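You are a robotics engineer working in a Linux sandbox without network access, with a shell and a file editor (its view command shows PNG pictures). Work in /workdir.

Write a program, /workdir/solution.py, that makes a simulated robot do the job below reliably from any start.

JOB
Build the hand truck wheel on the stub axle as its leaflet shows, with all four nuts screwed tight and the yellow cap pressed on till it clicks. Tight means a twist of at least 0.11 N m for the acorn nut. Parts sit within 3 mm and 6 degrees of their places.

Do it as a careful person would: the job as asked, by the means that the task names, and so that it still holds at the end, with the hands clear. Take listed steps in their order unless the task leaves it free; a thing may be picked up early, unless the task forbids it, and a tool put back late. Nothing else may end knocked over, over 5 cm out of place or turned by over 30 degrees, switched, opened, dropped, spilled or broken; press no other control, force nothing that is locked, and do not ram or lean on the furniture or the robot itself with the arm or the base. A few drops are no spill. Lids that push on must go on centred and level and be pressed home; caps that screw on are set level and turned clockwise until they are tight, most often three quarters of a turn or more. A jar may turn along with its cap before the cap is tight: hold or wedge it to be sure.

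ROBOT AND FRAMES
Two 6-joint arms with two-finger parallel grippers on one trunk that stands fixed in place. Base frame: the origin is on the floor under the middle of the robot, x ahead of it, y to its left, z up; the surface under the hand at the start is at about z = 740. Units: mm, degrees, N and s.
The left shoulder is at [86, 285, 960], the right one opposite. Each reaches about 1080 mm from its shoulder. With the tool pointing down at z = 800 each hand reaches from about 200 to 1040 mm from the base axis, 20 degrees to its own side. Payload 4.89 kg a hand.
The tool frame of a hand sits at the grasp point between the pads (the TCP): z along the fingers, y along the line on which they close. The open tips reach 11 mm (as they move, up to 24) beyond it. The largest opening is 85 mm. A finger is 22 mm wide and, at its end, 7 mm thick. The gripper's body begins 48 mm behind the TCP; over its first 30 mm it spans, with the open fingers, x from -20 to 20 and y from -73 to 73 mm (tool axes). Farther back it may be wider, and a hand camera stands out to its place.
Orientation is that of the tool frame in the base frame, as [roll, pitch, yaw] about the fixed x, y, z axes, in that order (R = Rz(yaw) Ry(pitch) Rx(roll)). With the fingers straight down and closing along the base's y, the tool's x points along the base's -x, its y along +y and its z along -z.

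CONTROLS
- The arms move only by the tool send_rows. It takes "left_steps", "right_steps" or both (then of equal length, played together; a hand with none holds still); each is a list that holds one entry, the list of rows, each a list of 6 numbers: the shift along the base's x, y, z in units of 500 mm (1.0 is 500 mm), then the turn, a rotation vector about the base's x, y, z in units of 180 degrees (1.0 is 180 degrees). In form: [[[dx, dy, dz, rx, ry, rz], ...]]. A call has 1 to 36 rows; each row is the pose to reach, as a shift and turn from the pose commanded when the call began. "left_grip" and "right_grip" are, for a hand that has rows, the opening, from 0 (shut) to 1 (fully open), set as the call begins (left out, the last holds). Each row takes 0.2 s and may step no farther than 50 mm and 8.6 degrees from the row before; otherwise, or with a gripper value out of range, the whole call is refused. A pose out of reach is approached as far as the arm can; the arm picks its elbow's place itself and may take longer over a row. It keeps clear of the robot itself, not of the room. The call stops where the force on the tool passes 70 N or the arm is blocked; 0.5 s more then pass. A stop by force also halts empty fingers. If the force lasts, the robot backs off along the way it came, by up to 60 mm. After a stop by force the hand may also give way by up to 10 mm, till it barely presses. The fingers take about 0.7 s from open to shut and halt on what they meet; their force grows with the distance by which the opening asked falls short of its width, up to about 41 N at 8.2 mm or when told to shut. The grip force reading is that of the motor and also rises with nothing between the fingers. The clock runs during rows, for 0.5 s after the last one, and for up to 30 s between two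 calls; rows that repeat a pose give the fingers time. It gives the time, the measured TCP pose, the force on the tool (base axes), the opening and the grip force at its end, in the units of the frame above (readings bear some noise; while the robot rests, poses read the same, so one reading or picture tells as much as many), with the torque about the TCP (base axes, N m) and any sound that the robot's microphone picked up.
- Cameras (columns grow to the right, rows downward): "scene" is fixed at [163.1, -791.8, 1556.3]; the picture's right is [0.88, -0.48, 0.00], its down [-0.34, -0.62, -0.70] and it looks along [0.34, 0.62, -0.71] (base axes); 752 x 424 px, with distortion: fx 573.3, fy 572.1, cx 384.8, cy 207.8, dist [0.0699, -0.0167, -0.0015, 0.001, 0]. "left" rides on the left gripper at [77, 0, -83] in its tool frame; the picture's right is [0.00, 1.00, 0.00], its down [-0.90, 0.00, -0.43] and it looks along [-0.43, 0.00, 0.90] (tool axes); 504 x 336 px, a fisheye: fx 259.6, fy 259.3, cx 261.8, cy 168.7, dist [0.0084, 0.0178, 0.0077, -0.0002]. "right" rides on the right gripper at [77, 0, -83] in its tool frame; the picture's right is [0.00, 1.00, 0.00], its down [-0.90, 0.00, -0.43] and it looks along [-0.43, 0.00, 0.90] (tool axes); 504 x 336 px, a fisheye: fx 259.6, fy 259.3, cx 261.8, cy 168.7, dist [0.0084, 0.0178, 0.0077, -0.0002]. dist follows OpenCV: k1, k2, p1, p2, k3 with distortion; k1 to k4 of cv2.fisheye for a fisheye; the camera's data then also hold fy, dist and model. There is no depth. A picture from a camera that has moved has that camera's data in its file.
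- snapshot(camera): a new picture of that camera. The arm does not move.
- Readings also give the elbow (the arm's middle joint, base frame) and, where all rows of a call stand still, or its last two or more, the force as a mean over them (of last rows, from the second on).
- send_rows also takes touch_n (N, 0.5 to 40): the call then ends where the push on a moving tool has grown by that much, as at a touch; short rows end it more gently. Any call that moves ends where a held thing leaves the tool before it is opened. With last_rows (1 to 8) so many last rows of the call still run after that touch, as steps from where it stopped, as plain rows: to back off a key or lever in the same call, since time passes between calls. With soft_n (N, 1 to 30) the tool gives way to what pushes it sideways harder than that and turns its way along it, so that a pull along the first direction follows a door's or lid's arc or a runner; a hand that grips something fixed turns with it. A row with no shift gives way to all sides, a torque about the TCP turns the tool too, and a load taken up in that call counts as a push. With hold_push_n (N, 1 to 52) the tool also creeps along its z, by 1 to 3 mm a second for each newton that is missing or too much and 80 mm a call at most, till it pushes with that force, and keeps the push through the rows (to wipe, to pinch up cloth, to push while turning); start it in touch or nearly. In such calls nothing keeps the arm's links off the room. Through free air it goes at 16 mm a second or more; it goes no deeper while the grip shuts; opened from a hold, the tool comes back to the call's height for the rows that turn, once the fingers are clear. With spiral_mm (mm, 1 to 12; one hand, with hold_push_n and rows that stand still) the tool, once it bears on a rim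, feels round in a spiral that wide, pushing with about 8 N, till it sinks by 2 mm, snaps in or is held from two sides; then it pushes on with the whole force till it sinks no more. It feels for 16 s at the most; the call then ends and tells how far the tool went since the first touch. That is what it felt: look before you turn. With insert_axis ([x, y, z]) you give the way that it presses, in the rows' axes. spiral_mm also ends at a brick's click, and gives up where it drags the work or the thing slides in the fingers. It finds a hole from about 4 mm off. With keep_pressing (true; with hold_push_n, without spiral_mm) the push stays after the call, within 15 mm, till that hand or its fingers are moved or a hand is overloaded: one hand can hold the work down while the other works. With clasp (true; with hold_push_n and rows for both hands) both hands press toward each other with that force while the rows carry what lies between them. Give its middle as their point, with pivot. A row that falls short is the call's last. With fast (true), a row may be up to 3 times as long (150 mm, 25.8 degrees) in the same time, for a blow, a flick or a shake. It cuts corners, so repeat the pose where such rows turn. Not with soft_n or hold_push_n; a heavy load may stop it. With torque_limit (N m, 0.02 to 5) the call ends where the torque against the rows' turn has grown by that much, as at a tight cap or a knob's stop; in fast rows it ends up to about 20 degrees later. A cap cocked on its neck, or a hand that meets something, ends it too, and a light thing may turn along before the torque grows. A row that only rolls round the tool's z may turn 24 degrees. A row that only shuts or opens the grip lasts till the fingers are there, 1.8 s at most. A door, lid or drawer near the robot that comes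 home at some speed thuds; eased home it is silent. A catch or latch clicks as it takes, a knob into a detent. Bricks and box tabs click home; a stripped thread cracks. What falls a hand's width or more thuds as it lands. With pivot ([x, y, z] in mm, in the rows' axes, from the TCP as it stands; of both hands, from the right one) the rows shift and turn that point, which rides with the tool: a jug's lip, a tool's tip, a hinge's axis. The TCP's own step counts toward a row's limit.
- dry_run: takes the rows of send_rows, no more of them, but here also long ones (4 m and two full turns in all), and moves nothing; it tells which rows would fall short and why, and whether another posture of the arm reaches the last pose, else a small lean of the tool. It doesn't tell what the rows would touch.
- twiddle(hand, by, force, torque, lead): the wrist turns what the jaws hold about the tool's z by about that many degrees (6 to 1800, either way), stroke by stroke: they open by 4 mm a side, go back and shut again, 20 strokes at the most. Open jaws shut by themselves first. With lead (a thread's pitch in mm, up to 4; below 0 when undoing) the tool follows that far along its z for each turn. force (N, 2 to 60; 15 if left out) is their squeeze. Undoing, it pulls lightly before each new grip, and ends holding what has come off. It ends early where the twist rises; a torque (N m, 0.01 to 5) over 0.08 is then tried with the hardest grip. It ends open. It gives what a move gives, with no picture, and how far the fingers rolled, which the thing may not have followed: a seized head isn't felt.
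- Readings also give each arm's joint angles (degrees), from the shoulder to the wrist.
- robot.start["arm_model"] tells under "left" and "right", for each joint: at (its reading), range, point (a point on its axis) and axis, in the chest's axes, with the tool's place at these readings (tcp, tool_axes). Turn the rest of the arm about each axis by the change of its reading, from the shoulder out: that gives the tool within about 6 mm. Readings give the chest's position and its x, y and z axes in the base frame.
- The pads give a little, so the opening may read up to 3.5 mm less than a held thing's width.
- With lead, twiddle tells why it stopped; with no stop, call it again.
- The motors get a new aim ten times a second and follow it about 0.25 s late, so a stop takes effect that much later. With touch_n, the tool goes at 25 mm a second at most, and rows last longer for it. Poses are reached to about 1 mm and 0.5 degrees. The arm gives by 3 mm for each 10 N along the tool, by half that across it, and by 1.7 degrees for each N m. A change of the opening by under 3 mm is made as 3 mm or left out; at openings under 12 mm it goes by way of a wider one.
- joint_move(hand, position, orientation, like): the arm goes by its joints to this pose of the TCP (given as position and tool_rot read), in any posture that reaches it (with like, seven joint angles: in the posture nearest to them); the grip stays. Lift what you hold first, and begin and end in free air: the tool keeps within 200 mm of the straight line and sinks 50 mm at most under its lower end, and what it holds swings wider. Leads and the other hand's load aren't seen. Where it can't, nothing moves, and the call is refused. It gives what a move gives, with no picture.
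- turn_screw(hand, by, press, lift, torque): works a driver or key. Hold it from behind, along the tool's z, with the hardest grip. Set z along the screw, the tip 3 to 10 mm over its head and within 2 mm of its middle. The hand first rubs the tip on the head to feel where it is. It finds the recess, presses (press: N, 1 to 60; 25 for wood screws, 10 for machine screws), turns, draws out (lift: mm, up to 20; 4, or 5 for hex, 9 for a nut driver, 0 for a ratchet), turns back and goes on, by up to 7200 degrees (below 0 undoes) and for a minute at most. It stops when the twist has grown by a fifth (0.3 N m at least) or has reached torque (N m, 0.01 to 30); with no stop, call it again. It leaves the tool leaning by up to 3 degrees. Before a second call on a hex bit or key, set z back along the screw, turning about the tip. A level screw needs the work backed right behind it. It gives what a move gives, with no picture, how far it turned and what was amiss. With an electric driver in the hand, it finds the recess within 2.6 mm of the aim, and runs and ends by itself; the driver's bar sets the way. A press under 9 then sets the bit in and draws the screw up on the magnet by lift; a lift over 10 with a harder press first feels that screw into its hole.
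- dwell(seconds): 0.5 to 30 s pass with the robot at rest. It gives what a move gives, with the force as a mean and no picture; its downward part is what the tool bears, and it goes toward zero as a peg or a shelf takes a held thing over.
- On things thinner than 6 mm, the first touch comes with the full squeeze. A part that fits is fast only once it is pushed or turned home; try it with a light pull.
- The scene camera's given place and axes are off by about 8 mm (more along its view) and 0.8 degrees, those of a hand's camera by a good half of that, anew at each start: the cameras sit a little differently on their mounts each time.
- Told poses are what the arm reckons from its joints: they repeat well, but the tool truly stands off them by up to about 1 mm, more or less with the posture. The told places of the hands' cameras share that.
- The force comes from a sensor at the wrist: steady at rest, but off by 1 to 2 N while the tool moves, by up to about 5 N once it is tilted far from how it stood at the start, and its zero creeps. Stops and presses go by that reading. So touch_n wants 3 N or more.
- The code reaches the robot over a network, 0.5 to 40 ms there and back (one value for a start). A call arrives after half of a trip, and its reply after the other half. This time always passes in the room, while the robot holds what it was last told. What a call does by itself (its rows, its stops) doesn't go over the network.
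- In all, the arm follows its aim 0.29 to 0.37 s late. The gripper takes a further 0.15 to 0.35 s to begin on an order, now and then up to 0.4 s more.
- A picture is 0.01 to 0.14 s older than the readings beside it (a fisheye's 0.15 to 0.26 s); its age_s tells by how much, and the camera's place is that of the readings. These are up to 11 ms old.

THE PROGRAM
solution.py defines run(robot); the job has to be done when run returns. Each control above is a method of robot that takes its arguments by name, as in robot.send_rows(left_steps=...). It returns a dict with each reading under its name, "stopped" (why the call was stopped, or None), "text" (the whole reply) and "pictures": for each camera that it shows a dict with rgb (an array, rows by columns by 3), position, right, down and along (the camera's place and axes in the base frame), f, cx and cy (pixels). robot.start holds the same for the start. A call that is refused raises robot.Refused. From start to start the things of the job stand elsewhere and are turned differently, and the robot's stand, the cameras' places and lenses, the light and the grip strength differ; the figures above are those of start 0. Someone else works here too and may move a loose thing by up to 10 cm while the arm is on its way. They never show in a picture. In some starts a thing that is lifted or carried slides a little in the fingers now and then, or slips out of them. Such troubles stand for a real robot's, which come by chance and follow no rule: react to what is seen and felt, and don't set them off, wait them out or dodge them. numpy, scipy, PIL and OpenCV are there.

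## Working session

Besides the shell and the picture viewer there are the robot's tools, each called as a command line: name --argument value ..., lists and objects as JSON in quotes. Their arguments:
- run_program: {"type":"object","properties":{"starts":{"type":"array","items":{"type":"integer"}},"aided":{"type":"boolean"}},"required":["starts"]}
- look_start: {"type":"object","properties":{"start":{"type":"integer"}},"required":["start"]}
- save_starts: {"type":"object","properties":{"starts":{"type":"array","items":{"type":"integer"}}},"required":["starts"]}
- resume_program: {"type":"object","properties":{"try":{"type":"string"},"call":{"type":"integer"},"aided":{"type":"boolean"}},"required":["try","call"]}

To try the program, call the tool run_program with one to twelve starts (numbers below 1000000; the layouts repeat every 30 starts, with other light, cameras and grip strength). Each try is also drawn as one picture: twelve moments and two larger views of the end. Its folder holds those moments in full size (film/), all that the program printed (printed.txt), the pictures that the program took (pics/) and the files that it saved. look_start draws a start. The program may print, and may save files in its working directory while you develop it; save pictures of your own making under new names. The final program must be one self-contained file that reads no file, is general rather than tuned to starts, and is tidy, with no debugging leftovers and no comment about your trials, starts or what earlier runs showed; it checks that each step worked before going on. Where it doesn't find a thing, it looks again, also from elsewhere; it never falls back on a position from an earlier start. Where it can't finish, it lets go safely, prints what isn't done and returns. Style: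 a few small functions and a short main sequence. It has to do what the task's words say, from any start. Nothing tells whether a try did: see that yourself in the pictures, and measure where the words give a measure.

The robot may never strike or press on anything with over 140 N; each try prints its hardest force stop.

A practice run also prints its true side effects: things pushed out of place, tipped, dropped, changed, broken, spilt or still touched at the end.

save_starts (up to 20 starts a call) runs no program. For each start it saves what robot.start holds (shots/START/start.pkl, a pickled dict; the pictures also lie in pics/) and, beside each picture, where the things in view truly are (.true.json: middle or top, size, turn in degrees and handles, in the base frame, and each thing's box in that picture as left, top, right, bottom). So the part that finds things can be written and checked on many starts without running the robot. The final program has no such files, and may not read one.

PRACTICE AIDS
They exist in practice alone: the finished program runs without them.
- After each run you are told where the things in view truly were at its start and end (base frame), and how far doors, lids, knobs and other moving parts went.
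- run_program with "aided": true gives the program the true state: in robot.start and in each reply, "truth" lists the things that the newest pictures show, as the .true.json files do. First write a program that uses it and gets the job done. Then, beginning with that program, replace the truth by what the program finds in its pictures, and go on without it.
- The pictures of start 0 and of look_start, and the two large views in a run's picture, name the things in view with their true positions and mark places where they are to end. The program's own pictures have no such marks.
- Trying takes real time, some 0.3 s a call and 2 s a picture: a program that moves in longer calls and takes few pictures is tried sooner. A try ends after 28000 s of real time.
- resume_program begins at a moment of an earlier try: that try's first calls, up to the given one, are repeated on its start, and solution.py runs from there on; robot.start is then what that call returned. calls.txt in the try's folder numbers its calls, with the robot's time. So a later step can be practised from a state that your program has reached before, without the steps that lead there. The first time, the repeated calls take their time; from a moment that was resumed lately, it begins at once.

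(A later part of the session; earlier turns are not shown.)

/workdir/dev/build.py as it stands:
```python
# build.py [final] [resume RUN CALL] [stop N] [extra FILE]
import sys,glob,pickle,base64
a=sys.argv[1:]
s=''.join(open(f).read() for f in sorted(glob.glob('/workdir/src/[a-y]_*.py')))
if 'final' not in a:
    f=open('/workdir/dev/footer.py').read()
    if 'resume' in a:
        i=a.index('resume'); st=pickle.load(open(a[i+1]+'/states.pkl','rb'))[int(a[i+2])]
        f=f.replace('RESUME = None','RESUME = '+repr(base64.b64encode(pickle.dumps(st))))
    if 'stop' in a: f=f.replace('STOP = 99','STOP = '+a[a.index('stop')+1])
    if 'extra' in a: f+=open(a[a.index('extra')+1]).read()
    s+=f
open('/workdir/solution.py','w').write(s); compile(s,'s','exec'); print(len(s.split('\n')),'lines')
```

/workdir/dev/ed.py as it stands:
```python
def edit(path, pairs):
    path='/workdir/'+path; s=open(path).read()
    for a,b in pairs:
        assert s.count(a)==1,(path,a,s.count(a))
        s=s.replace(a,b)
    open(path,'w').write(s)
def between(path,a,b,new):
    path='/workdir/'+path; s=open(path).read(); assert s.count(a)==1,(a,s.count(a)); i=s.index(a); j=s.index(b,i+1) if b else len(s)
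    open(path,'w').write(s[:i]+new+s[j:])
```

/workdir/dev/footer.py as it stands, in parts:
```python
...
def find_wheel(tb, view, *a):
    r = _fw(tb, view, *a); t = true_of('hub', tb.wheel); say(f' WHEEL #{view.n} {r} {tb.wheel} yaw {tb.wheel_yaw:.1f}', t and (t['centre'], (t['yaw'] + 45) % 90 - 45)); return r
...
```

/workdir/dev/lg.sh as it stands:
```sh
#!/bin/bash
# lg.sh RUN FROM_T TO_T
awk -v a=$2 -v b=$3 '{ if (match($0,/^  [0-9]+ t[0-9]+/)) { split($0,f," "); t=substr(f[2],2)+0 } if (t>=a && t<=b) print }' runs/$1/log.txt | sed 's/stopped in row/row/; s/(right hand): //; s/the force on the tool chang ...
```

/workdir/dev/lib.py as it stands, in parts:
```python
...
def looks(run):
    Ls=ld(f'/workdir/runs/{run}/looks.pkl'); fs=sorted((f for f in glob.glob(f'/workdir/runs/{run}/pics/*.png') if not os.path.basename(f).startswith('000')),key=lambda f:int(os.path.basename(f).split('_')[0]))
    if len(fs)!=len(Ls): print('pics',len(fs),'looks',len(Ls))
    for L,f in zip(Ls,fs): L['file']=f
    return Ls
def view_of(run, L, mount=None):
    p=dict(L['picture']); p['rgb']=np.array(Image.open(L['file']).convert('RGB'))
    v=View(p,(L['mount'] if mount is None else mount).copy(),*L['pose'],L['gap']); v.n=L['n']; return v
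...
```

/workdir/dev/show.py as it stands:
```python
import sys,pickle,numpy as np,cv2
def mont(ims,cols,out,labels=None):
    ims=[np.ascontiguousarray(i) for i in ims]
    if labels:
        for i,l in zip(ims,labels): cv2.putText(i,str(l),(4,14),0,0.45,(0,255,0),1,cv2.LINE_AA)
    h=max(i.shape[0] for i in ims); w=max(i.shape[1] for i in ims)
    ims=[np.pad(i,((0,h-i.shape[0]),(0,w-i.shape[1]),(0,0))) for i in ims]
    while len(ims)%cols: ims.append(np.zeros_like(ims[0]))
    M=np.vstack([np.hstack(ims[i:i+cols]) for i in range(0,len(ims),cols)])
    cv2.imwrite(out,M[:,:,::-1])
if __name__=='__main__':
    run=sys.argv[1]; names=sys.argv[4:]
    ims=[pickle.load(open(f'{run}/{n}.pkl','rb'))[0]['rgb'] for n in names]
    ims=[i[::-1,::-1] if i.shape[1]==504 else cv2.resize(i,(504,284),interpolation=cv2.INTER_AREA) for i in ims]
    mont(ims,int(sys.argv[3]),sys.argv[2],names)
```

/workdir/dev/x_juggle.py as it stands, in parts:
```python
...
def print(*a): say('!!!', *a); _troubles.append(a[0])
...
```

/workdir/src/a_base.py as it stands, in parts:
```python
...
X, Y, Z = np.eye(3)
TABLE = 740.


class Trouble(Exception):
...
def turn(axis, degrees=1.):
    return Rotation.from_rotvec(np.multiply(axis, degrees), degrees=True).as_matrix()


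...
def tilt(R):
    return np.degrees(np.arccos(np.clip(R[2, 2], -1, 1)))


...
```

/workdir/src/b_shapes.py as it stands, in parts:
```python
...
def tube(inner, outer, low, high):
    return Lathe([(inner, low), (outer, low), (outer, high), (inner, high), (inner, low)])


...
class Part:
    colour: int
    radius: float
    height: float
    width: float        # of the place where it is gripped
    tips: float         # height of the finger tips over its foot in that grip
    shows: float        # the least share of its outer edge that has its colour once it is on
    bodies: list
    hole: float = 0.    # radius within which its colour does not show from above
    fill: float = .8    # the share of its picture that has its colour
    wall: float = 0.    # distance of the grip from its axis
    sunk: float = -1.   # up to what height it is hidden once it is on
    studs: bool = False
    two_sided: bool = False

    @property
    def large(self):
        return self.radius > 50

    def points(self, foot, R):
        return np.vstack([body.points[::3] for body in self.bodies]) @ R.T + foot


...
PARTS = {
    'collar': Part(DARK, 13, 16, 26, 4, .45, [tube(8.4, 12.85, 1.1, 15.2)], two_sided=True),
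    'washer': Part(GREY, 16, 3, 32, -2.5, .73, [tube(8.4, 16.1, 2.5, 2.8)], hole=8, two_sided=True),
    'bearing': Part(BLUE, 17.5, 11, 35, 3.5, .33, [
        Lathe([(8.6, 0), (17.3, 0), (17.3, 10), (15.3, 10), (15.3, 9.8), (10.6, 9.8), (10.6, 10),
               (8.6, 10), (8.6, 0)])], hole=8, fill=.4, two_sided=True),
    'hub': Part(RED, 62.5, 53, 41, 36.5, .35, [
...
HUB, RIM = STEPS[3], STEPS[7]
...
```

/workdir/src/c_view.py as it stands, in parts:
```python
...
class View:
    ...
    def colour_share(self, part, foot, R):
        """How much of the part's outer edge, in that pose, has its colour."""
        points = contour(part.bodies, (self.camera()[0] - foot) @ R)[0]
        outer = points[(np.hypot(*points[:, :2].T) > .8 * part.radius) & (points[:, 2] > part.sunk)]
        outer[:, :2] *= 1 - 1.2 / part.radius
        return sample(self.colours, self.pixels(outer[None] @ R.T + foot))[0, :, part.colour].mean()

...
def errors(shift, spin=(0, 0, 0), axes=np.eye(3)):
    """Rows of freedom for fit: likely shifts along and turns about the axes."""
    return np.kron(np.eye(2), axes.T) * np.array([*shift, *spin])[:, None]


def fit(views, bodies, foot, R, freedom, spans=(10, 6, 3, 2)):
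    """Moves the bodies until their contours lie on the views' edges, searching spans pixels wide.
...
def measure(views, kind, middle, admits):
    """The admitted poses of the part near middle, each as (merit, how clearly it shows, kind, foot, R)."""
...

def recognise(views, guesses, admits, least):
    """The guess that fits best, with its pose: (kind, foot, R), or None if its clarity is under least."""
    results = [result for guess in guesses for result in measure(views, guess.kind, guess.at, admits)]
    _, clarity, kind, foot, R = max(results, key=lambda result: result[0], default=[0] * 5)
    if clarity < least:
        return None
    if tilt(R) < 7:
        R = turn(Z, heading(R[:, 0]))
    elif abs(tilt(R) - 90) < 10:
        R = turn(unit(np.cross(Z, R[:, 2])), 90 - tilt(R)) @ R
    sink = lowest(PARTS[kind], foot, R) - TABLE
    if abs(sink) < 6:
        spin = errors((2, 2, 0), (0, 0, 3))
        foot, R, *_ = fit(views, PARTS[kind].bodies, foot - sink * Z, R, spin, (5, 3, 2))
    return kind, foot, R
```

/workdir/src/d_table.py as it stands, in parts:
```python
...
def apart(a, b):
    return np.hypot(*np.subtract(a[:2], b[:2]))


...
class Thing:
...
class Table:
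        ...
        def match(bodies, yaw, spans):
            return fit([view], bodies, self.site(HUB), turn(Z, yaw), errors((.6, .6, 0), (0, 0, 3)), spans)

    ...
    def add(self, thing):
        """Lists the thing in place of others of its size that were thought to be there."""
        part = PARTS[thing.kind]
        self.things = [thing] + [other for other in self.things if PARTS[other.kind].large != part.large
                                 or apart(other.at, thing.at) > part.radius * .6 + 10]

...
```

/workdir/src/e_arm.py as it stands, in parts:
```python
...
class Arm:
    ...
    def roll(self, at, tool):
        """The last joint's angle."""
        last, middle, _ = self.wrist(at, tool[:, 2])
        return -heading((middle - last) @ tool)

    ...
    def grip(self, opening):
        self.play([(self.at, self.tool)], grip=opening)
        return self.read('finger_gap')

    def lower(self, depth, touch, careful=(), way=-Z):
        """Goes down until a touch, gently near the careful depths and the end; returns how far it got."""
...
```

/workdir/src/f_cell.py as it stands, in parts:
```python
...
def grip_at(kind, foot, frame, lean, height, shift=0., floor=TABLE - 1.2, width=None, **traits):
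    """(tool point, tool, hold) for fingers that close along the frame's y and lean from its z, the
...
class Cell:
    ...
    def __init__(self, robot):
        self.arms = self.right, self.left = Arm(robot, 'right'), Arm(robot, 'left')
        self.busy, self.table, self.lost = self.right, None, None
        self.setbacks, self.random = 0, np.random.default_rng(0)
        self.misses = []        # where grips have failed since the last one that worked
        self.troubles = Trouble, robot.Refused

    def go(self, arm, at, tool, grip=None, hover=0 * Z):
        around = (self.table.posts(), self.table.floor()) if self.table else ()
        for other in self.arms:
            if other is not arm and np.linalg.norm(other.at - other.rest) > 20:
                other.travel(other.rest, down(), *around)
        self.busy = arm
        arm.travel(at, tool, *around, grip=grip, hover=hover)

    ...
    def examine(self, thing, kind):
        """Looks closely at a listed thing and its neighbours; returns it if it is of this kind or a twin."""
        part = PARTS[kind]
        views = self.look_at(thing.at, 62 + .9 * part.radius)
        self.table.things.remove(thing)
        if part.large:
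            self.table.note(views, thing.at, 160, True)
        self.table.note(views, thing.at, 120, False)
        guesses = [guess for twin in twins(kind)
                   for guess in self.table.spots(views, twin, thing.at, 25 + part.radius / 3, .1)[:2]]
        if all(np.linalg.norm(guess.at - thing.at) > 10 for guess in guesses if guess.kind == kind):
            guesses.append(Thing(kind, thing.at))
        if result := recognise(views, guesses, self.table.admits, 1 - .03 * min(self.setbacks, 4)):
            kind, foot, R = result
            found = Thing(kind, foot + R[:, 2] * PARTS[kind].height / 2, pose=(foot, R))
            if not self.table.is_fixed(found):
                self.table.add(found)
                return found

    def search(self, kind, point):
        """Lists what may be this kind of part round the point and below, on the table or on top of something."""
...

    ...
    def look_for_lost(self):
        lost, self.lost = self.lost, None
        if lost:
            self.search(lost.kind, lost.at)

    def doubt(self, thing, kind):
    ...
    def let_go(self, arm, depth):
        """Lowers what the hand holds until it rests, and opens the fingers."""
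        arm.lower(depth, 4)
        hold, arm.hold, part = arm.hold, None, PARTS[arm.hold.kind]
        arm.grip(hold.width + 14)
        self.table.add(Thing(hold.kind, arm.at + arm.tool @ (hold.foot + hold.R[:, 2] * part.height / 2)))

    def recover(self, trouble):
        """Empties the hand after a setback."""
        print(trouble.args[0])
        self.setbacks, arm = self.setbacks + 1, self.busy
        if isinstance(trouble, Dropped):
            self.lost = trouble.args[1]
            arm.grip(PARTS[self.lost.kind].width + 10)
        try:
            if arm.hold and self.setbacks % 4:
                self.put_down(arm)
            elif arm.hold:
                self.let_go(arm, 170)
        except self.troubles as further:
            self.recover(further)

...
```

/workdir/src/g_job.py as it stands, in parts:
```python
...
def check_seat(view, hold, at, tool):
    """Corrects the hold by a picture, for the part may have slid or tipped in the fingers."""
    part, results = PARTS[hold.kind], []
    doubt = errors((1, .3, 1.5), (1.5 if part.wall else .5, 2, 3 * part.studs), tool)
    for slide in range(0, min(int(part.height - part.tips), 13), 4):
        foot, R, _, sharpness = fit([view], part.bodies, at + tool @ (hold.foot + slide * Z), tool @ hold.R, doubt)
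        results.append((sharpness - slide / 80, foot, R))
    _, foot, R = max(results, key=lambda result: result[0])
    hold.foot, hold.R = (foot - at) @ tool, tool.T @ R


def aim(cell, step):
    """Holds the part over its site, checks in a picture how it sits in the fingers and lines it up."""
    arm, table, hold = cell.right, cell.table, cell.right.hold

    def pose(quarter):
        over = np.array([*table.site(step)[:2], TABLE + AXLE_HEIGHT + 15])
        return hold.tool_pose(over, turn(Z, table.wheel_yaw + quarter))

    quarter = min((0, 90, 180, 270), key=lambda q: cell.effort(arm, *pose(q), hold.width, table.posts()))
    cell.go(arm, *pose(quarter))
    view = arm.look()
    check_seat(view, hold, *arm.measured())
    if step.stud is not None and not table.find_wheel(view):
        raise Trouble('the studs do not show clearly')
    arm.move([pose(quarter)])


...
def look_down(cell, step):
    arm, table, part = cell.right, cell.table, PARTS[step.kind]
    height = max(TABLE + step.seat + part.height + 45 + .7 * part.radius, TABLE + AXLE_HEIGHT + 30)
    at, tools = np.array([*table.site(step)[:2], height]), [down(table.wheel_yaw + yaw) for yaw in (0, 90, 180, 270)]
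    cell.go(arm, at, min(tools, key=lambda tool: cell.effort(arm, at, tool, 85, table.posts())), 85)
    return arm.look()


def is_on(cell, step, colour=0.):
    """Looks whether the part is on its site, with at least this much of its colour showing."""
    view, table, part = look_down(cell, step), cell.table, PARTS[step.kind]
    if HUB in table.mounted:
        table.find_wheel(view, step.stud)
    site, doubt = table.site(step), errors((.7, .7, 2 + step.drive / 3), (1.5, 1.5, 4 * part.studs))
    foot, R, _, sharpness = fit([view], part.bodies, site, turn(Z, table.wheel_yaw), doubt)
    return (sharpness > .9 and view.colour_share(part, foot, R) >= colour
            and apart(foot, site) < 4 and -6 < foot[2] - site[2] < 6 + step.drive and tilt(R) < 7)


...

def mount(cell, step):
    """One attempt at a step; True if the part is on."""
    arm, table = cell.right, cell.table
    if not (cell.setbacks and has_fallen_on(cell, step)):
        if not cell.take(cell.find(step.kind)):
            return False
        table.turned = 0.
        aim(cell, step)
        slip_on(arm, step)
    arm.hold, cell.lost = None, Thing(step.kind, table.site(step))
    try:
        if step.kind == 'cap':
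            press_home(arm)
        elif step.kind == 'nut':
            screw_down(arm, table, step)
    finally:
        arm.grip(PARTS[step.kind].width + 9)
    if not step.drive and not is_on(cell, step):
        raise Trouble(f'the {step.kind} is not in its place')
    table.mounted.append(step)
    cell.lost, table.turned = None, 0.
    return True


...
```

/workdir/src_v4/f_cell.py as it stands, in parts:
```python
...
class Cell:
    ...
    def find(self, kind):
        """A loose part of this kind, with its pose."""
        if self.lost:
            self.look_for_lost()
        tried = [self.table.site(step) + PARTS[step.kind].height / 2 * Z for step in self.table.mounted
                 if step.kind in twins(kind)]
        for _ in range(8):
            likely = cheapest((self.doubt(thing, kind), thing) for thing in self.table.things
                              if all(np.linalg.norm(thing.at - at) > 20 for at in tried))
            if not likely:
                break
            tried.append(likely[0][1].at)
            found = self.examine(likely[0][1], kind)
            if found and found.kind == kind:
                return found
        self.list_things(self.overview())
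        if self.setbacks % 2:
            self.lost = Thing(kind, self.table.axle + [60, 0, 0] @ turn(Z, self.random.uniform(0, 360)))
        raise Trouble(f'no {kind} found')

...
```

```bash
cd /workdir && cat > dev/t_clar.py <<'E'
import re,glob,sys,numpy as np
from collections import defaultdict
D=defaultdict(list)
for f in sorted(glob.glob('runs/02[5-9]_*/log.txt')+glob.glob('runs/03*/log.txt')):
    G=defaultdict(list)
    for l in open(f):
        m=re.match(r' MEASURE #(\d+) merit (\S+) clarity (\S+) (\w+) c\[(.*?)\] tilt (\S+)(?:.*err \[(.*?)\])?',l)
        if m: G[m[1]].append((float(m[2]),float(m[3]),m[4],np.array(m[5].split(),float),float(m[6]),np.linalg.norm(np.array(m[7].split(),float)) if m[7] else 99,f[5:-8]+':'+m[1]))
    for g in G.values():
        b=max(g,key=lambda x:x[0]); D[b[2],b[5]<9].append(b)
for (k,ok),L in sorted(D.items()):
    c=np.array([x[1] for x in L]); c=c[c>.85]
    print(k,ok,len(c),np.histogram(c,[.85,.9,1,1.1,1.2,1.3,1.4,1.5,1.7,9])[0])
E
python3 dev/t_clar.py
```

```text
bearing False 96 [11 28 20  9  6  8  9  5  0]
bearing True 127 [  0   1   0   0   3   0   1   1 121]
cap False 2 [0 1 0 1 0 0 0 0 0]
cap True 79 [ 0  0  0  0  0  0  0  4 75]
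collar True 40 [ 0  0  0  0  0  0  0 13 27]
hub True 39 [ 0  0  0  0  0  0  4 26  9]
nut False 75 [ 9 16 16 18  7  6  3  0  0]
nut True 631 [  1   8  33  63 107 108 109 159  43]
rim True 72 [ 0  0  1  0  0  0  0 34 37]
sleeve False 8 [0 4 0 1 0 0 0 2 1]
sleeve True 123 [ 0  0  2  2  1  2 12 44 60]
tire True 41 [ 0  0  0  0  0  1  2  8 30]
washer False 191 [ 6  8 10 34 75 19  9 29  1]
washer True 232 [  1   7   9   0   4   1   4  16 190]
```

```bash
cd /workdir && cat > dev/t_aim.py <<'E'
# re-runs check_seat variants on the logged pictures
import sys; sys.path.insert(0,'/workdir/dev')
from lib import *
from multiprocessing import Pool
from collections import defaultdict
def cases():
    for f in sorted(glob.glob('/workdir/runs/02[15-9]_*/log.txt')+glob.glob('/workdir/runs/03*/log.txt')):
        run=f.split('/')[-2]; Ls=None
        for l in open(f):
            m=re.match(r' FIT aim #(\d+) moved \[(.*?)\] turned \[(.*?)\] len 0 sharp 0 (\w+) c\[(.*?)\] tilt \S+ yaw (\S+) .*err \[(.*?)\] true tilt (\d+)',l)
            if m and m[4] in KINDS:
                Ls=Ls or {L['n']:L for L in looks(run)}
                v=lambda s:np.array(s.split(),float); R0=turn(Z,float(m[6])); h=PARTS[m[4]].height
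                if 'file' in Ls[int(m[1])]: yield run,Ls[int(m[1])],m[4],v(m[5])-(turn(v(m[3]))@R0)[:,2]*h/2-v(m[2]),R0,v(m[5])-v(m[7])
def variant(view,kind,foot0,R0,tool,sx,sy,sz,tl,pen):
    part,results=PARTS[kind],[]
    doubt=errors((sx,sy,sz),(1.5 if part.wall else .5,tl,3*part.studs),tool)
    for slide in range(0,min(int(part.height-part.tips),13),4):
        foot,R,_,sharp=fit([view],part.bodies,foot0+tool[:,2]*slide,R0,doubt); results.append((sharp-slide/pen,foot,R))
    return max(results,key=lambda r:r[0])[1:]
VAR=[(1,.3,1.5,2,80),(.4,.3,1.5,2,80),(.4,.3,1.5,1,40),(.2,.2,1.5,1,40),(.2,.2,1.5,.5,80)]
def one(c):
    cv2.setNumThreads(1)
    run,L,kind,foot0,R0,true=c; view=view_of(run,L); h=PARTS[kind].height; out=[foot0+R0[:,2]*h/2-true]
    for v in VAR:
        f,R=variant(view,kind,foot0,R0,L['pose'][1],*v); out.append(f+R[:,2]*h/2-true)
    return kind,run,L['n'],np.array(out)
KINDS=sys.argv[1:]
if __name__=='__main__':
    with Pool(2) as p: R=p.map(one,list(cases()),8)
    for k in KINDS:
        E=np.array([r[3] for r in R if r[0]==k]); print(k,len(E))
        for i,v in enumerate([None]+VAR): print('  ',v,'xy',np.percentile(np.hypot(*E[:,i,:2].T),[50,90,98,100]).round(1),'z',np.percentile(abs(E[:,i,2]),[50,90,98,100]).round(1))
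E
time python3 dev/t_aim.py nut washer bearing sleeve
```

```text
nut 147
   None xy [0.7 1.5 2.1 3.4] z [0.4 0.8 2.6 9.4]
   (1, 0.3, 1.5, 2, 80) xy [0.9 1.8 2.4 2.9] z [0.7 1.6 2.6 4.3]
   (0.4, 0.3, 1.5, 2, 80) xy [0.8 1.7 2.3 3.2] z [0.8 1.9 2.8 3.9]
   (0.4, 0.3, 1.5, 1, 40) xy [0.8 1.6 2.1 3. ] z [1.  2.1 2.8 4.3]
   (0.2, 0.2, 1.5, 1, 40) xy [0.8 1.6 2.1 3.2] z [1.  2.2 2.9 4.8]
   (0.2, 0.2, 1.5, 0.5, 80) xy [0.7 1.5 2.1 3.3] z [1.1 2.3 3.  4.9]
washer 79
   None xy [0.8 1.6 2.2 2.3] z [0.6 1.2 3.6 6.2]
   (1, 0.3, 1.5, 2, 80) xy [0.9 1.8 2.2 3.9] z [0.6 1.2 2.  2.2]
   (0.4, 0.3, 1.5, 2, 80) xy [0.8 1.5 2.1 2.2] z [0.6 1.5 2.5 2.9]
   (0.4, 0.3, 1.5, 1, 40) xy [0.8 1.5 2.  2.1] z [ 0.6  1.5  2.7 10.4]
   (0.2, 0.2, 1.5, 1, 40) xy [0.8 1.5 2.1 2.2] z [ 0.6  1.8  3.1 10.5]
   (0.2, 0.2, 1.5, 0.5, 80) xy [0.8 1.5 2.1 2.2] z [0.6 1.6 3.  3.4]
bearing 99
   None xy [0.8 1.4 1.8 2.1] z [0.3 0.8 2.9 3.3]
   (1, 0.3, 1.5, 2, 80) xy [1.2 2.  2.4 2.5] z [0.3 0.7 0.9 3.3]
   (0.4, 0.3, 1.5, 2, 80) xy [1.  1.7 2.3 2.5] z [0.5 1.2 1.7 3.7]
   (0.4, 0.3, 1.5, 1, 40) xy [0.9 1.7 2.3 2.6] z [0.5 1.2 1.7 3.7]
   (0.2, 0.2, 1.5, 1, 40) xy [0.9 1.6 2.1 2.4] z [0.7 1.6 1.9 3.5]
   (0.2, 0.2, 1.5, 0.5, 80) xy [0.9 1.6 2.  2.2] z [0.7 1.6 1.9 2. ]
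sleeve 48
   None xy [0.9 1.5 1.9 2. ] z [0.2 0.6 1.  1.9]
   (1, 0.3, 1.5, 2, 80) xy [0.8 1.5 1.8 2. ] z [1.1 1.8 2.1 2.8]
   (0.4, 0.3, 1.5, 2, 80) xy [0.8 1.5 1.8 2.2] z [1.  1.7 2.3 2.8]
   (0.4, 0.3, 1.5, 1, 40) xy [0.8 1.5 1.7 2.1] z [1.  1.6 2.  2. ]
   (0.2, 0.2, 1.5, 1, 40) xy [0.8 1.4 1.8 2.1] z [0.9 1.6 2.  2.2]
   (0.2, 0.2, 1.5, 0.5, 80) xy [0.8 1.4 1.8 2. ] z [0.9 1.5 2.1 2.3]
real	0m18.091s
user	0m33.581s
sys	0m1.017s
```

```bash
cd /workdir && sed -i 's/^VAR=.*/VAR=[(1,.3,1.5,2,80),(.3,.3,1.5,2,80),(.3,.3,1.5,1,80)]/' dev/t_aim.py && time python3 dev/t_aim.py tire hub rim collar cap nut washer; cat dev/x_flip.py | head -30; grep -n "DROP hub\|DROP rim" runs/0*/log.txt | cut -c1-200
```

```text
tire 46
   None xy [1.  1.5 1.8 1.9] z [0.3 0.7 2.5 6.6]
   (1, 0.3, 1.5, 2, 80) xy [1.  1.7 2.2 2.3] z [0.4 0.9 1.2 1.4]
   (0.3, 0.3, 1.5, 2, 80) xy [0.9 1.7 2.1 2.2] z [0.4 0.9 1.2 1.4]
   (0.3, 0.3, 1.5, 1, 80) xy [0.9 1.7 2.1 2.1] z [0.4 0.9 1.2 1.4]
hub 50
   None xy [0.7 1.3 1.5 1.9] z [0.4 0.7 3.8 6.4]
   (1, 0.3, 1.5, 2, 80) xy [0.8 1.7 2.  2.1] z [0.8 1.4 1.6 1.8]
   (0.3, 0.3, 1.5, 2, 80) xy [0.8 1.6 1.9 2.1] z [0.8 1.4 1.5 1.7]
   (0.3, 0.3, 1.5, 1, 80) xy [0.8 1.6 1.9 2.1] z [0.8 1.4 1.5 1.7]
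rim 73
   None xy [0.9 1.4 1.8 2.3] z [0.3 0.9 2.3 4.8]
   (1, 0.3, 1.5, 2, 80) xy [1.  1.5 2.1 2.4] z [0.9 1.4 1.7 1.8]
   (0.3, 0.3, 1.5, 2, 80) xy [1.  1.5 2.1 2.3] z [0.9 1.4 1.7 1.8]
   (0.3, 0.3, 1.5, 1, 80) xy [1.  1.5 2.1 2.3] z [1.  1.4 1.7 1.8]
collar 50
   None xy [0.6 1.3 1.6 1.6] z [0.3 0.6 0.9 0.9]
   (1, 0.3, 1.5, 2, 80) xy [0.7 1.3 1.4 1.4] z [0.8 1.3 1.6 1.8]
   (0.3, 0.3, 1.5, 2, 80) xy [0.7 1.3 1.5 1.6] z [0.7 1.3 1.6 1.9]
   (0.3, 0.3, 1.5, 1, 80) xy [0.7 1.3 1.6 1.6] z [0.7 1.3 1.6 1.9]
cap 27
   None xy [0.8 1.5 1.8 1.8] z [0.2 0.6 0.8 0.9]
   (1, 0.3, 1.5, 2, 80) xy [0.7 1.1 1.2 1.2] z [1.9 2.5 2.8 3. ]
   (0.3, 0.3, 1.5, 2, 80) xy [0.8 1.2 1.2 1.3] z [1.8 2.5 3.2 3.7]
   (0.3, 0.3, 1.5, 1, 80) xy [0.9 1.3 1.4 1.5] z [1.8 2.4 3.2 3.8]
nut 147
   None xy [0.7 1.5 2.1 3.4] z [0.4 0.8 2.6 9.4]
   (1, 0.3, 1.5, 2, 80) xy [0.9 1.8 2.4 2.9] z [0.7 1.6 2.6 4.3]
   (0.3, 0.3, 1.5, 2, 80) xy [0.8 1.7 2.3 3.4] z [0.8 2.  2.7 4.2]
   (0.3, 0.3, 1.5, 1, 80) xy [0.8 1.6 2.1 3.1] z [1.  2.2 2.9 4.5]
washer 79
   None xy [0.8 1.6 2.2 2.3] z [0.6 1.2 3.6 6.2]
   (1, 0.3, 1.5, 2, 80) xy [0.9 1.8 2.2 3.9] z [0.6 1.2 2.  2.2]
   (0.3, 0.3, 1.5, 2, 80) xy [0.9 1.5 2.1 2.1] z [ 0.6  1.7  2.9 10.4]
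   (0.3, 0.3, 1.5, 1, 80) xy [0.8 1.5 2.  2.1] z [ 0.6  1.7  2.9 10.5]

def _run(robot):
    cell = Cell(robot); arm = cell.right
    cell.left.travel(cell.left.rest, down())
    def tryit(f):
        try: f()
        except Trouble as e: say('TROUBLE', e, arm.reply['text'])
    for dz in (120,):
        for yaw in (0, 135, 180):
            tryit(lambda: arm.travel(np.array([600., 150, 1000]), down(90), grip=13))
            tryit(lambda: arm.travel(np.array([588.1, 183.9, 761.9 + dz]), down(150, -65), grip=13))
            tryit(lambda: arm.move([(arm.at + 38.5 * Z, arm.tool)], grip=27))
            say('roll', arm.roll(arm.at, arm.tool), arm.roll(np.array([605., 174, 821 + dz]), down(yaw)))
            if abs(arm.roll(np.array([605., 174, 821 + dz]), down(yaw))) < 168:
                tryit(lambda: arm.travel(np.array([605., 174, 821 + dz]), down(yaw), grip=85))
    say(robot.robot.dry_run(right_steps=[[[0, 0, -.1, 0, 0, 0], [-.6, .4, -.1, 0, 0, .5]]]))
runs/022_start60/log.txt:112:DROP hub [565.76 -99.75 853.05] [([344.0, -83.0, 766.0], 180)]
runs/022_start60/log.txt:113:!!! DROP hub at [ 566. -100.  853.]
runs/022_start61/log.txt:300:DROP rim [ 614.25 -259.66  835.87] [([615.0, -329.0, 746.0], 0)]
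runs/022_start61/log.txt:301:!!! DROP rim at [ 614. -260.  836.]
runs/022_start62/log.txt:156:DROP hub [ 714.33 -199.51  852.95] [([582.0, -732.0, 766.0], 180)]
runs/022_start62/log.txt:157:!!! DROP hub at [ 714. -200.  853.]
runs/022_start63/log.txt:284:DROP hub [ 620.5  -122.57  852.85] [([674.0, -97.0, 770.0], 4)]
runs/022_start63/log.txt:285:!!! DROP hub at [ 621. -123.  853.]
runs/022_start63/log.txt:490:DROP rim [ 564.91 -151.65  853.15] [([565.0, -151.0, 813.0], 0)]
runs/022_start63/log.txt:491:!!! DROP rim at [ 565. -152.  853.]
runs/022_start64/log.txt:233:DROP rim [ 613.77 -198.91  853.1 ] [([595.0, -258.0, 829.0], 6)]
runs/022_start64/log.txt:234:!!! DROP rim at [ 614. -199.  853.]
runs/022_start65/log.txt:128:DROP hub [ 565.74 -100.19  852.75] [([564.0, -100.0, 799.0], 0)]
runs/022_start65/log.txt:129:!!! DROP hub at [ 566. -100.  853.]
runs/022_start67/log.txt:280:DROP rim [ 663.2  -527.51  779.97] [([672.0, -602.0, 746.0], 0)]
runs/022_start67/log.txt:281:!!! DROP rim at [ 663. -528.  780.]
real	0m47.110s
user	1m31.930s
sys	0m1.196s
```

```bash
cd /workdir && python3 - <<'E'
import sys; sys.path.insert(0,'dev')
from ed import *
edit('src/b_shapes.py',[
("    sunk: float = -1.   # up to what height it is hidden once it is on\n",
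 "    sunk: float = -1.   # up to what height it is hidden once it is on\n    clarity: float = 1.     # how clearly it has to show to be believed at once\n"),
("[tube(8.4, 16.1, 2.5, 2.8)], hole=8, two_sided=True),","[tube(8.4, 16.1, 2.5, 2.8)], hole=8, clarity=1.4, two_sided=True),"),
("hole=8, fill=.4, two_sided=True),","hole=8, fill=.4, clarity=1.5, two_sided=True),"),
])
edit('src/c_view.py',[
('''def recognise(views, guesses, admits, least):
    """The guess that fits best, with its pose: (kind, foot, R), or None if its clarity is under least."""
    results = [result for guess in guesses for result in measure(views, guess.kind, guess.at, admits)]
    _, clarity, kind, foot, R = max(results, key=lambda result: result[0], default=[0] * 5)
    if clarity < least:
        return None
''','''def recognise(views, guesses, admits, setbacks):
    """The guess that fits best as (kind, foot, R), or None; after setbacks a less clear fit will do."""
    results = [result for guess in guesses for result in measure(views, guess.kind, guess.at, admits)]
    _, clarity, kind, foot, R = max(results, key=lambda result: result[0], default=[None] * 5)
    if not kind or clarity < np.interp(setbacks, (0, 4), (PARTS[kind].clarity, .88)):
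        return None
'''),
])
edit('src/f_cell.py',[
("1 - .03 * min(self.setbacks, 4)):","self.setbacks):"),
("        self.busy, self.table, self.lost = self.right, None, None\n",
 "        self.busy, self.table = self.right, None\n        self.last, self.lost = None, False      # the part that last left the hand; whether it has to be looked for\n"),
('''        lost, self.lost = self.lost, None
        if lost:
            self.search(lost.kind, lost.at)
''','''        if self.lost:
            self.lost = False
            self.search(self.last.kind, self.last.at)
'''),
('''        hold, arm.hold, part = arm.hold, None, PARTS[arm.hold.kind]
        arm.grip(hold.width + 14)
        self.table.add(Thing(hold.kind, arm.at + arm.tool @ (hold.foot + hold.R[:, 2] * part.height / 2)))
''','''        hold, arm.hold, part = arm.hold, None, PARTS[arm.hold.kind]
        arm.grip(hold.width + 14)
        self.last = Thing(hold.kind, arm.at + arm.tool @ (hold.foot + hold.R[:, 2] * part.height / 2))
        self.table.add(self.last)
'''),
('''            self.lost = trouble.args[1]
            arm.grip(PARTS[self.lost.kind].width + 10)
''','''            self.last, self.lost = trouble.args[1], True
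            arm.grip(PARTS[self.last.kind].width + 10)
'''),
])
edit('src/g_job.py',[("errors((1, .3, 1.5), (1.5","errors((.4, .3, 1.5), (1.5"),
("    arm.hold, cell.lost = None, Thing(step.kind, table.site(step))\n","    arm.hold, cell.last, cell.lost = None, Thing(step.kind, table.site(step)), True\n"),
("    cell.lost, table.turned = None, 0.\n","    cell.last, cell.lost, table.turned = None, False, 0.\n"),
])
between('src/g_job.py','def is_on(','def mount(','''def height_over_seat(cell, step, colour):
    """Looks how high the part is on its site; infinite if it is not there or shows less of its colour."""
    view, table, part = look_down(cell, step), cell.table, PARTS[step.kind]
    if HUB in table.mounted:
        table.find_wheel(view, step.stud)
    site, doubt = table.site(step), errors((.7, .7, 2 + step.drive / 3), (1.5, 1.5, 4 * part.studs))
    foot, R, _, sharpness = fit([view], part.bodies, site, turn(Z, table.wheel_yaw), doubt)
    there = sharpness > .9 and view.colour_share(part, foot, R) >= colour and apart(foot, site) < 4 and tilt(R) < 7
    return foot[2] - site[2] if there else np.inf


def lower_to_site(cell, step, height, opening, touch):
    """Lowers the finger tips to a height over the part's seat; False if they meet something before."""
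    arm, table = cell.right, cell.table
    poses = [grip_at(step.kind, table.site(step), turn(Z, table.wheel_yaw + yaw), 0, height)[:2] for yaw in QUARTERS]
    cell.go(arm, *min(poses, key=lambda pose: abs(arm.roll(*pose))), opening, hover=25 * Z)
    return arm.lower(25, touch) > 21


def is_on(cell, step, colour=0.):
    """Whether the part is on its site. One that hangs just over its seat is pushed down first."""
    part, height = PARTS[step.kind], height_over_seat(cell, step, colour)
    if 3.5 < height < 15 and not step.drive and not part.wall:
        lower_to_site(cell, step, part.height - 8, max(part.width - 10, 20), 10)
        height = height_over_seat(cell, step, colour)
    return -6 < height < 6 + step.drive


def grip_on_site(cell, step):
    """Grips a part that is on its site but not driven home; False if the fingers miss it."""
    arm, part = cell.right, PARTS[step.kind]
    if lower_to_site(cell, step, step.drive + part.tips, part.width + 12, 6) and abs(arm.grip(0) - part.width) < 2.5:
        return True
    arm.grip(part.width + 12)
    return False


def has_fallen_on(cell, step):
    """Whether a part that was lost is on its site; if it has yet to be driven home, it is gripped there."""
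    if step.drive:
        return is_on(cell, step, PARTS[step.kind].shows) and grip_on_site(cell, step)
    return cell.last and apart(cell.last.at, cell.table.site(step)) < 25 and is_on(cell, step, PARTS[step.kind].shows)


''')
edit('src/g_job.py',[("min((0, 90, 180, 270), key","min(QUARTERS, key"),("for yaw in (0, 90, 180, 270)]","for yaw in QUARTERS]")])
edit('src/a_base.py',[("TABLE = 740.\n","TABLE = 740.\nQUARTERS = 0, 90, 180, 270\n")])
E
grep -n "lost" src/*.py dev/x_juggle.py dev/x_wheel.py dev/footer.py | cut -c1-150; grep -h "FIT is_on" runs/028*/log.txt | awk '{print}' | sed 's/.*moved \[//; s/\].*sharp/ /' | awk '{k=$5; z=$3; n[k]++; s[k]=s[k]" "sprintf("%.0f",z)} END{for(k in n) print k, s[k]}'
```

```text
src/e_arm.py:130:            lost, self.hold = Thing(self.hold.kind, self.at + self.tool @ self.hold.foot), None
src/e_arm.py:131:            raise Dropped(f'the {lost.kind} slipped out of the fingers', lost)
src/f_cell.py:81:        self.last, self.lost = None, False      # the part that last left the hand; whether it has to be looked for
src/f_cell.py:217:    def look_for_lost(self):
src/f_cell.py:218:        if self.lost:
src/f_cell.py:219:            self.lost = False
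src/f_cell.py:233:        self.look_for_lost()
src/f_cell.py:324:            self.last, self.lost = trouble.args[1], True
src/g_job.py:7:    cell.look_for_lost()
src/g_job.py:164:    """Whether a part that was lost is on its site; if it has yet to be driven home, it is gripped there."""
src/g_job.py:179:    arm.hold, cell.last, cell.lost = None, Thing(step.kind, table.site(step)), True
src/g_job.py:190:    cell.last, cell.lost, table.turned = None, False, 0.
dev/x_juggle.py:16:    lost = Thing(kind, arm.at + arm.tool @ hold.foot)
dev/x_juggle.py:22:    say('DROP', kind, lost.at - tb.axle, _last[-1])
dev/x_juggle.py:23:    raise Dropped(f'DROP {kind}', lost)
dev/x_juggle.py:28:    if cell.setbacks == 0 and cell.lost and has_fallen_on(cell, step): _troubles.append('ON'); return True
dev/x_juggle.py:54:        if r == 'on': tb.mounted.append(step); cell.lost = None; continue
dev/x_juggle.py:60:            cell.lost = None; IGNORE[:] = IGNORE[1:] + _last[:-1]
dev/x_juggle.py:63:    juggle(cell, STEPS[12], 3); cell.lost = None; juggle(cell, STEPS[13], 2)
dev/x_wheel.py:23:    lost = Thing(kind, arm.at + arm.tool @ hold.foot)
dev/x_wheel.py:26:    say('DROP', kind, lost.at - tb.axle, [(np.round(t['centre'] - tb.axle).tolist(), t['tilt']) for t in r.get('truth') or [] if KIN
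dev/x_wheel.py:27:    raise Dropped(f'DROP {kind}', lost)
nut  -7 -6 -7 3 -8 -8 6 -7 6 8 3
tire  1 -6 0 0 -0 -0 -0 0 0 1 -8 1 0
washer  -0 -0 1 -4 -0 1 -4 0 1 -0 1 -0 -0 0 1 1 -0 1 -4 -0 2 -0 3 0 2 -0 1 -0 3
rim  2 -1 1 1 1 1 1 3 2 -1 -0 1 1 1
hub  -1 -1 -1 -1 -1 -1 -1 -1 0 -1 -0 -1
bearing  -1 8 8 2 4 2 2 3 3 3 2 2 4 3 1 3 2 1 -0 2 2 2 -0 4 1 2 3 5 0 1 5 -7 -0 1 -5 -0 5 4 0 4 -1 2 -0 4 0 -6 0 4 -0 4 -1 3 -0 5 4 -0 -0 -0 4
sleeve  0 0 1 1 0 -0 -0 -0 0 0 1 1
collar  0 1 -0 1 0 0 -0 0 1 1 0 1
```

```bash
cd /workdir && sed -i 's/cell.lost = None/cell.last, cell.lost = None, False/g' dev/x_juggle.py && python3 dev/build.py resume runs/028_start112 178 stop 7 && sed -n 112,135p runs/022_start60/log.txt | cut -c1-200 | grep -v travel; cat dev/pm.py
```

```text
1524 lines
DROP hub [565.76 -99.75 853.05] [([344.0, -83.0, 766.0], 180)]
!!! DROP hub at [ 566. -100.  853.]
  155 t185 r recover.grip 1 {'grip': 51} p[ 565.8 -100.2  911.9] F[-0.6 -0.2  1. ] Tz0.01 gap50.4 q[19, 20, 101, 122, 90, 109]   
 FIT is_on #158 moved [-0.71  1.03 -2.55] turned [-0.2  -0.29  0.9 ] len 1353 sharp 0.66 hub c[564.57 -98.39 796.95] tilt 0.4 yaw 0.9 dir -34 | err [220.57 -15.39  30.95] true tilt 180 yaw 43.0
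  163 t191 r look_at.spin 4  p[566.  -99.9 930.5] F[-0.4 -0.6  0.1] Tz0.01 gap85.2 q[19, 19, 100, 119, 90, -25]   
EXAMINE rim [ 437.76 -295.75  751.  ] 0.95 for hub
  168 t198 r look_at.spin 4  p[ 437.8 -295.4  868.9] F[-0.3 -0.1  0.9] Tz0.02 gap85.2 q[-2, -1, 135, 134, 90, -91]   
 MEASURE #169 merit 24.6 sharp 1.01 hub c[ 433.37 -299.85  771.99] tilt 0.0 yaw -4.0 dir -180 | err [  89.37 -216.85    5.99] true tilt 180 yaw 43.0
 MEASURE #169 merit 45.9 sharp 1.79 rim c[ 433.08 -299.91  746.  ] tilt 0.0 yaw 69.6 dir -180 | err [ 0.08  1.09 -0.  ] true tilt 0 yaw 69.0
 FIT recognise #169 moved [-0. -0.  0.] turned [0.   0.   0.02] len 3322 sharp 1.79 rim c[ 433.08 -299.91  746.  ] tilt 0.0 yaw 69.6 dir -180 | err [0.08 1.09 0.  ] true tilt 0 yaw 69.0
!!! no hub found
import sys,cv2,glob,numpy as np
run=sys.argv[1]; a,b=int(sys.argv[2]),int(sys.argv[3])
fs=[f for f in sorted(glob.glob(f'runs/{run}/pics/*.png'),key=lambda f:int(f.split('/')[-1].split('_')[0])) if a<=int(f.split('/')[-1].split('_')[0])<=b and 'scene' not in f]
ims=[]
for f in fs:
    im=cv2.imread(f); cv2.putText(im,f.split('/')[-1][:-4],(5,20),0,.6,(0,255,255),2); ims.append(im)
c=int(sys.argv[4]) if len(sys.argv)>4 else 3
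while len(ims)%c: ims.append(ims[0]*0)
cv2.imwrite('out/m.png',np.vstack([np.hstack(ims[i:i+c]) for i in range(0,len(ims),c)])); print(len(fs))
```

resume_program --try "runs/028_start112" --call 178 --aided true

```text
start 112: the program ran to its end; ended at 277 s after 42 calls; force stops 0; side effects: none; picture: runs/029_start112/film.png
truly, at the start (base frame, mm): axle collar middle [856.0, -375.0, 748.0], turned 63.0 degrees; axle washer middle [830.0, -178.0, 755.0], turned -90.0 degrees; ball bearing middle [847.0, 3.0, 745.0], turned 83.0 degrees; wheel hub middle [635.0, -168.0, 766.0], turned -26.0 degrees; spacer sleeve middle [711.0, -303.0, 752.0], turned 105.0 degrees; ball bearing middle [693.0, -399.0, 745.0], turned 48.0 degrees; foam tire middle [481.0, 238.0, 766.0], turned 41.0 degrees; rim plate middle [437.0, -310.0, 746.0], turned -174.0 degrees; axle washer middle [830.0, -242.0, 755.0], turned -90.0 degrees; acorn nut middle [700.0, 293.0, 747.0], turned 28.0 degrees; acorn nut middle [877.0, 325.0, 747.0], turned 72.0 degrees; acorn nut middle [812.0, 280.0, 747.0], turned 5.0 degrees; acorn nut middle [732.0, 423.0, 747.0], turned 66.0 degrees; axle cap middle [776.0, -60.0, 751.0], turned 110.0 degrees
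truly, at the end (base frame, mm): axle collar middle [665.0, 0.0, 762.0], turned 71.0 degrees; axle washer middle [665.0, 0.0, 771.0], turned -112.0 degrees; ball bearing middle [665.0, 0.0, 778.0], turned 129.0 degrees; wheel hub middle [666.0, 0.0, 799.0], turned 0.0 degrees; spacer sleeve middle [665.0, 0.0, 796.0], turned 163.0 degrees; ball bearing middle [665.0, 0.0, 813.0], turned 98.0 degrees; foam tire middle [666.0, -1.0, 795.0], turned 43.0 degrees; rim plate middle [437.0, -310.0, 746.0], turned -174.0 degrees; axle washer middle [854.0, -251.0, 744.0], turned -56.0 degrees; acorn nut middle [700.0, 293.0, 747.0], turned 28.0 degrees; acorn nut middle [877.0, 325.0, 747.0], turned 72.0 degrees; acorn nut middle [812.0, 280.0, 747.0], turned 5.0 degrees; acorn nut middle [732.0, 423.0, 747.0], turned 66.0 degrees; axle cap middle [804.0, -240.0, 751.0], turned 59.0 degrees
[277] Not done: rim, nut, nut, nut, nut, washer, cap
```

```bash
cd /workdir && bash dev/lg.sh 029_start112 232 256 200 | grep -v "FIT match\|WHEEL"; ls runs/022_start60/pics | tail -32 | tr '\n' ' '; sed -n 135,175p runs/022_start60/log.txt | grep -v "travel\|spin" | cut -c1-200
```

```text
  189 t235 r go.travel 18  p[664.9  -0.2 879.6] F[ 0.3  0.4 -0.7] Tz0.02 gap34.4 q[24, 39, 76, 115, 90, -156]   
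 FIT aim #190 moved [-0.48 -0.59  1.11] turned [ 0.39 -0.37 -0.  ] len 0 sharp 0 bearing c[664.35  -0.71 859.36] tilt 0.7 yaw 179.9 dir 68 | err [-0.65 -0.71  0.36] true tilt 0 yaw 96.0
  191 t236 r mount.aim 1  p[665.2  -0.4 878.5] F[ 0.3 -0.1 -0.2] Tz0.03 gap34.4 q[24, 40, 75, 114, 90, -156]   
  192 t239 r sink.lower 12 {'touch_n': 7} p[665.3  -0.1 842.4] F[-0.6  0.4  2.8] Tz0.02 gap34.4 q[24, 42, 77, 119, 90, -156]   
  193 t240 r mount.grip 1 {'grip': 44} p[665.3  -0.1 840.2] F[0.3 0.6 0.7] Tz0.01 gap44.3 q[24, 42, 77, 119, 90, -156]   
  195 t241 r go.travel 1  p[665.1  -0.2 875.7] F[0.3 0.1 0.3] Tz0.0 gap44.3 q[24, 40, 76, 115, 90, -156]   
  196 t243 r go.travel 5 {'fast': True, 'grip': 85} p[665.5  -0.3 876.3] F[0.1 0.  0.3] Tz0.01 gap85.3 q[24, 40, 76, 115, 90, -156]   
 FIT height_over_seat #197 moved [-1.26 -0.35  0.27] turned [0.8  2.09 0.  ] len 829 sharp 2.25 bearing c[663.77  -1.11 813.77] tilt 2.2 yaw 0.4 dir 159 | err [-1.23 -1.11  0.77] true tilt 0 yaw 97.0
==== make_room () call 197 t243 tire[483. 241.]0.95 rim[ 439. -313.]0.73 nut[699. 293.]0.91 nut[729. 423.]0.89 nut[809. 281.]0.79 nut[873. 325.]0.78 nut[1031.  517.]0.73 nut[705. 483.]0.28 collar[719.
==== mount (Step(kind='tire', seat=29, entry=66, ledge=68, drive=0.0, stud=None),) call 197 t243 tire[483. 241.]0.95 rim[ 439. -313.]0.73 nut[699. 293.]0.91 nut[729. 423.]0.89 nut[809. 281.]0.79 nut[8
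EXAMINE tire [482.83 241.31 751.  ] 0.95 for tire
  199 t246 r go.travel 11 {'fast': True, 'grip': 85} p[482.9 241.2 903.3] F[0.4 0.1 0.2] Tz0.03 gap85.3 q[48, 45, 62, 107, 90, -42]   
  201 t248 r look_at.spin 4  p[483.1 241.  903.3] F[0.3 0.4 0.3] Tz0.03 gap85.3 q[48, 45, 62, 107, 90, -132]   
 MEASURE #202 merit 75.8 clarity 1.85 tire c[480.62 237.42 766.01] tilt 0.0 yaw -1.3 dir -180 | err [-0.38 -0.58  0.01] true tilt 0 yaw 41.0
 MEASURE #202 merit 76.0 clarity 1.85 tire c[480.62 237.42 765.97] tilt 0.0 yaw -1.4 dir -180 | err [-0.38 -0.58 -0.03] true tilt 0 yaw 41.0
 FIT recognise #202 moved [-0.   -0.01  0.  ] turned [ 0.    0.   -0.13] len 2323 sharp 1.92 tire c[480.61 237.42 766.  ] tilt 0.0 yaw -1.5 dir -180 | err [-0.39 -0.58  0.  ] true tilt 0 yaw 41.0
TAKE tire [480.61 237.42 766.  ] aside=False
  204 t252 r go.travel 7 {'fast': True, 'grip': 72} p[478.8 161.3 817.7] F[0.4 0.4 1.2] Tz0.04 gap72.5 q[44, 41, 83, 124, 90, -135]   
  205 t254 r take.lower 7 {'touch_n': 6} p[478.5 161.4 793.1] F[0.7 0.6 0.6] Tz0.03 gap72.5 q[44, 43, 84, 127, 90, -135]   
  206 t256 r take.grip 1 {'grip': 0} p[478.4 161.3 793.3] F[1.3 1.1 0.6] Tz0.07 gap47.2 q[44, 43, 84, 127, 90, -135]   
559_right.json 559_right.png 561_right.json 561_right.png 564_right.json 564_right.png 567_right.json 567_right.png 570_right.json 570_right.png 572_right.json 572_right.png 575_right.json 575_right.png 577_right.json 577_right.png 580_right.json 580_right.png 582_right.json 582_right.png 585_right.json 585_right.png 587_right.json 587_right.png 590_right.json 590_right.png 592_right.json 592_right.png 596_right.json 596_right.png 598_right.json 598_right.png EXAMINE hub [317.75 -97.17 751.  ] 0.82 for hub
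EXAMINE hub [355.75 -59.17 751.  ] 0.49 for hub
 MEASURE #206 merit 33.2 sharp 1.88 hub c[344.53 -82.4  765.61] tilt 180.0 yaw 179.9 dir 180 | err [ 0.53  0.6  -0.39] true tilt 180 yaw 43.0
 FIT recognise #206 moved [ 0.03 -0.09  0.  ] turned [ 0.  0. -0.] len 1349 sharp 1.77 hub c[344.55 -82.49 766.5 ] tilt 180.0 yaw 179.9 dir 180 | err [0.55 0.51 0.5 ] true tilt 180 yaw 43.0
TAKE hub [344.55 -82.49 766.5 ] aside=False
!!! there is no way to grip the hub
EXAMINE rim [ 437.41 -299.51  751.  ] 0.79 for hub
 MEASURE #211 merit 24.0 sharp 0.99 hub c[ 433.47 -300.53  772.07] tilt 0.0 yaw 50.7 dir -180 | err [  89.47 -217.53    6.07] true tilt 180 yaw 43.0
 MEASURE #211 merit 46.8 sharp 1.83 rim c[ 433.28 -300.37  746.48] tilt 0.0 yaw 69.9 dir -180 | err [0.28 0.63 0.48] true tilt 0 yaw 69.0
 FIT recognise #211 moved [-0.  -0.1  0. ] turned [0.   0.   0.02] len 3325 sharp 1.83 rim c[ 433.28 -300.47  746.  ] tilt 0.0 yaw 70.0 dir -180 | err [0.28 0.53 0.  ] true tilt 0 yaw 69.0
EXAMINE hub [344.55 -82.49 766.5 ] 0.00 for hub
 MEASURE #216 merit 25.0 sharp 1.01 hub c[351.15 -89.14 797.77] tilt 0.0 yaw 21.8 dir -180 | err [ 7.15 -6.14 31.77] true tilt 180 yaw 43.0
EXAMINE hub [ 374.55 -106.49  751.  ] 0.27 for hub
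EXAMINE hub [352.55 -38.49 751.  ] 0.41 for hub
EXAMINE tire [657.41 140.49 751.  ] 0.91 for hub
EXAMINE tire [211.41 320.49 751.  ] 0.29 for hub
```

```bash
cd /workdir && python3 - <<'E'
import sys; sys.path.insert(0,'dev')
from lib import *
Ls=looks('022_start60')
sel=[L for L in Ls if L['n'] in (204,206,214,216)]
print([(L['n'],L['file']) for L in sel])
ims=[cv2.imread(L['file']) for L in sel]
cv2.imwrite('out/m.png',np.vstack([np.hstack(ims[:2]),np.hstack(ims[2:4])]))
E
```

```text
[(204, '/workdir/runs/022_start60/pics/234_right.png'), (206, '/workdir/runs/022_start60/pics/236_right.png'), (214, '/workdir/runs/022_start60/pics/245_right.png'), (216, '/workdir/runs/022_start60/pics/247_right.png')]
```

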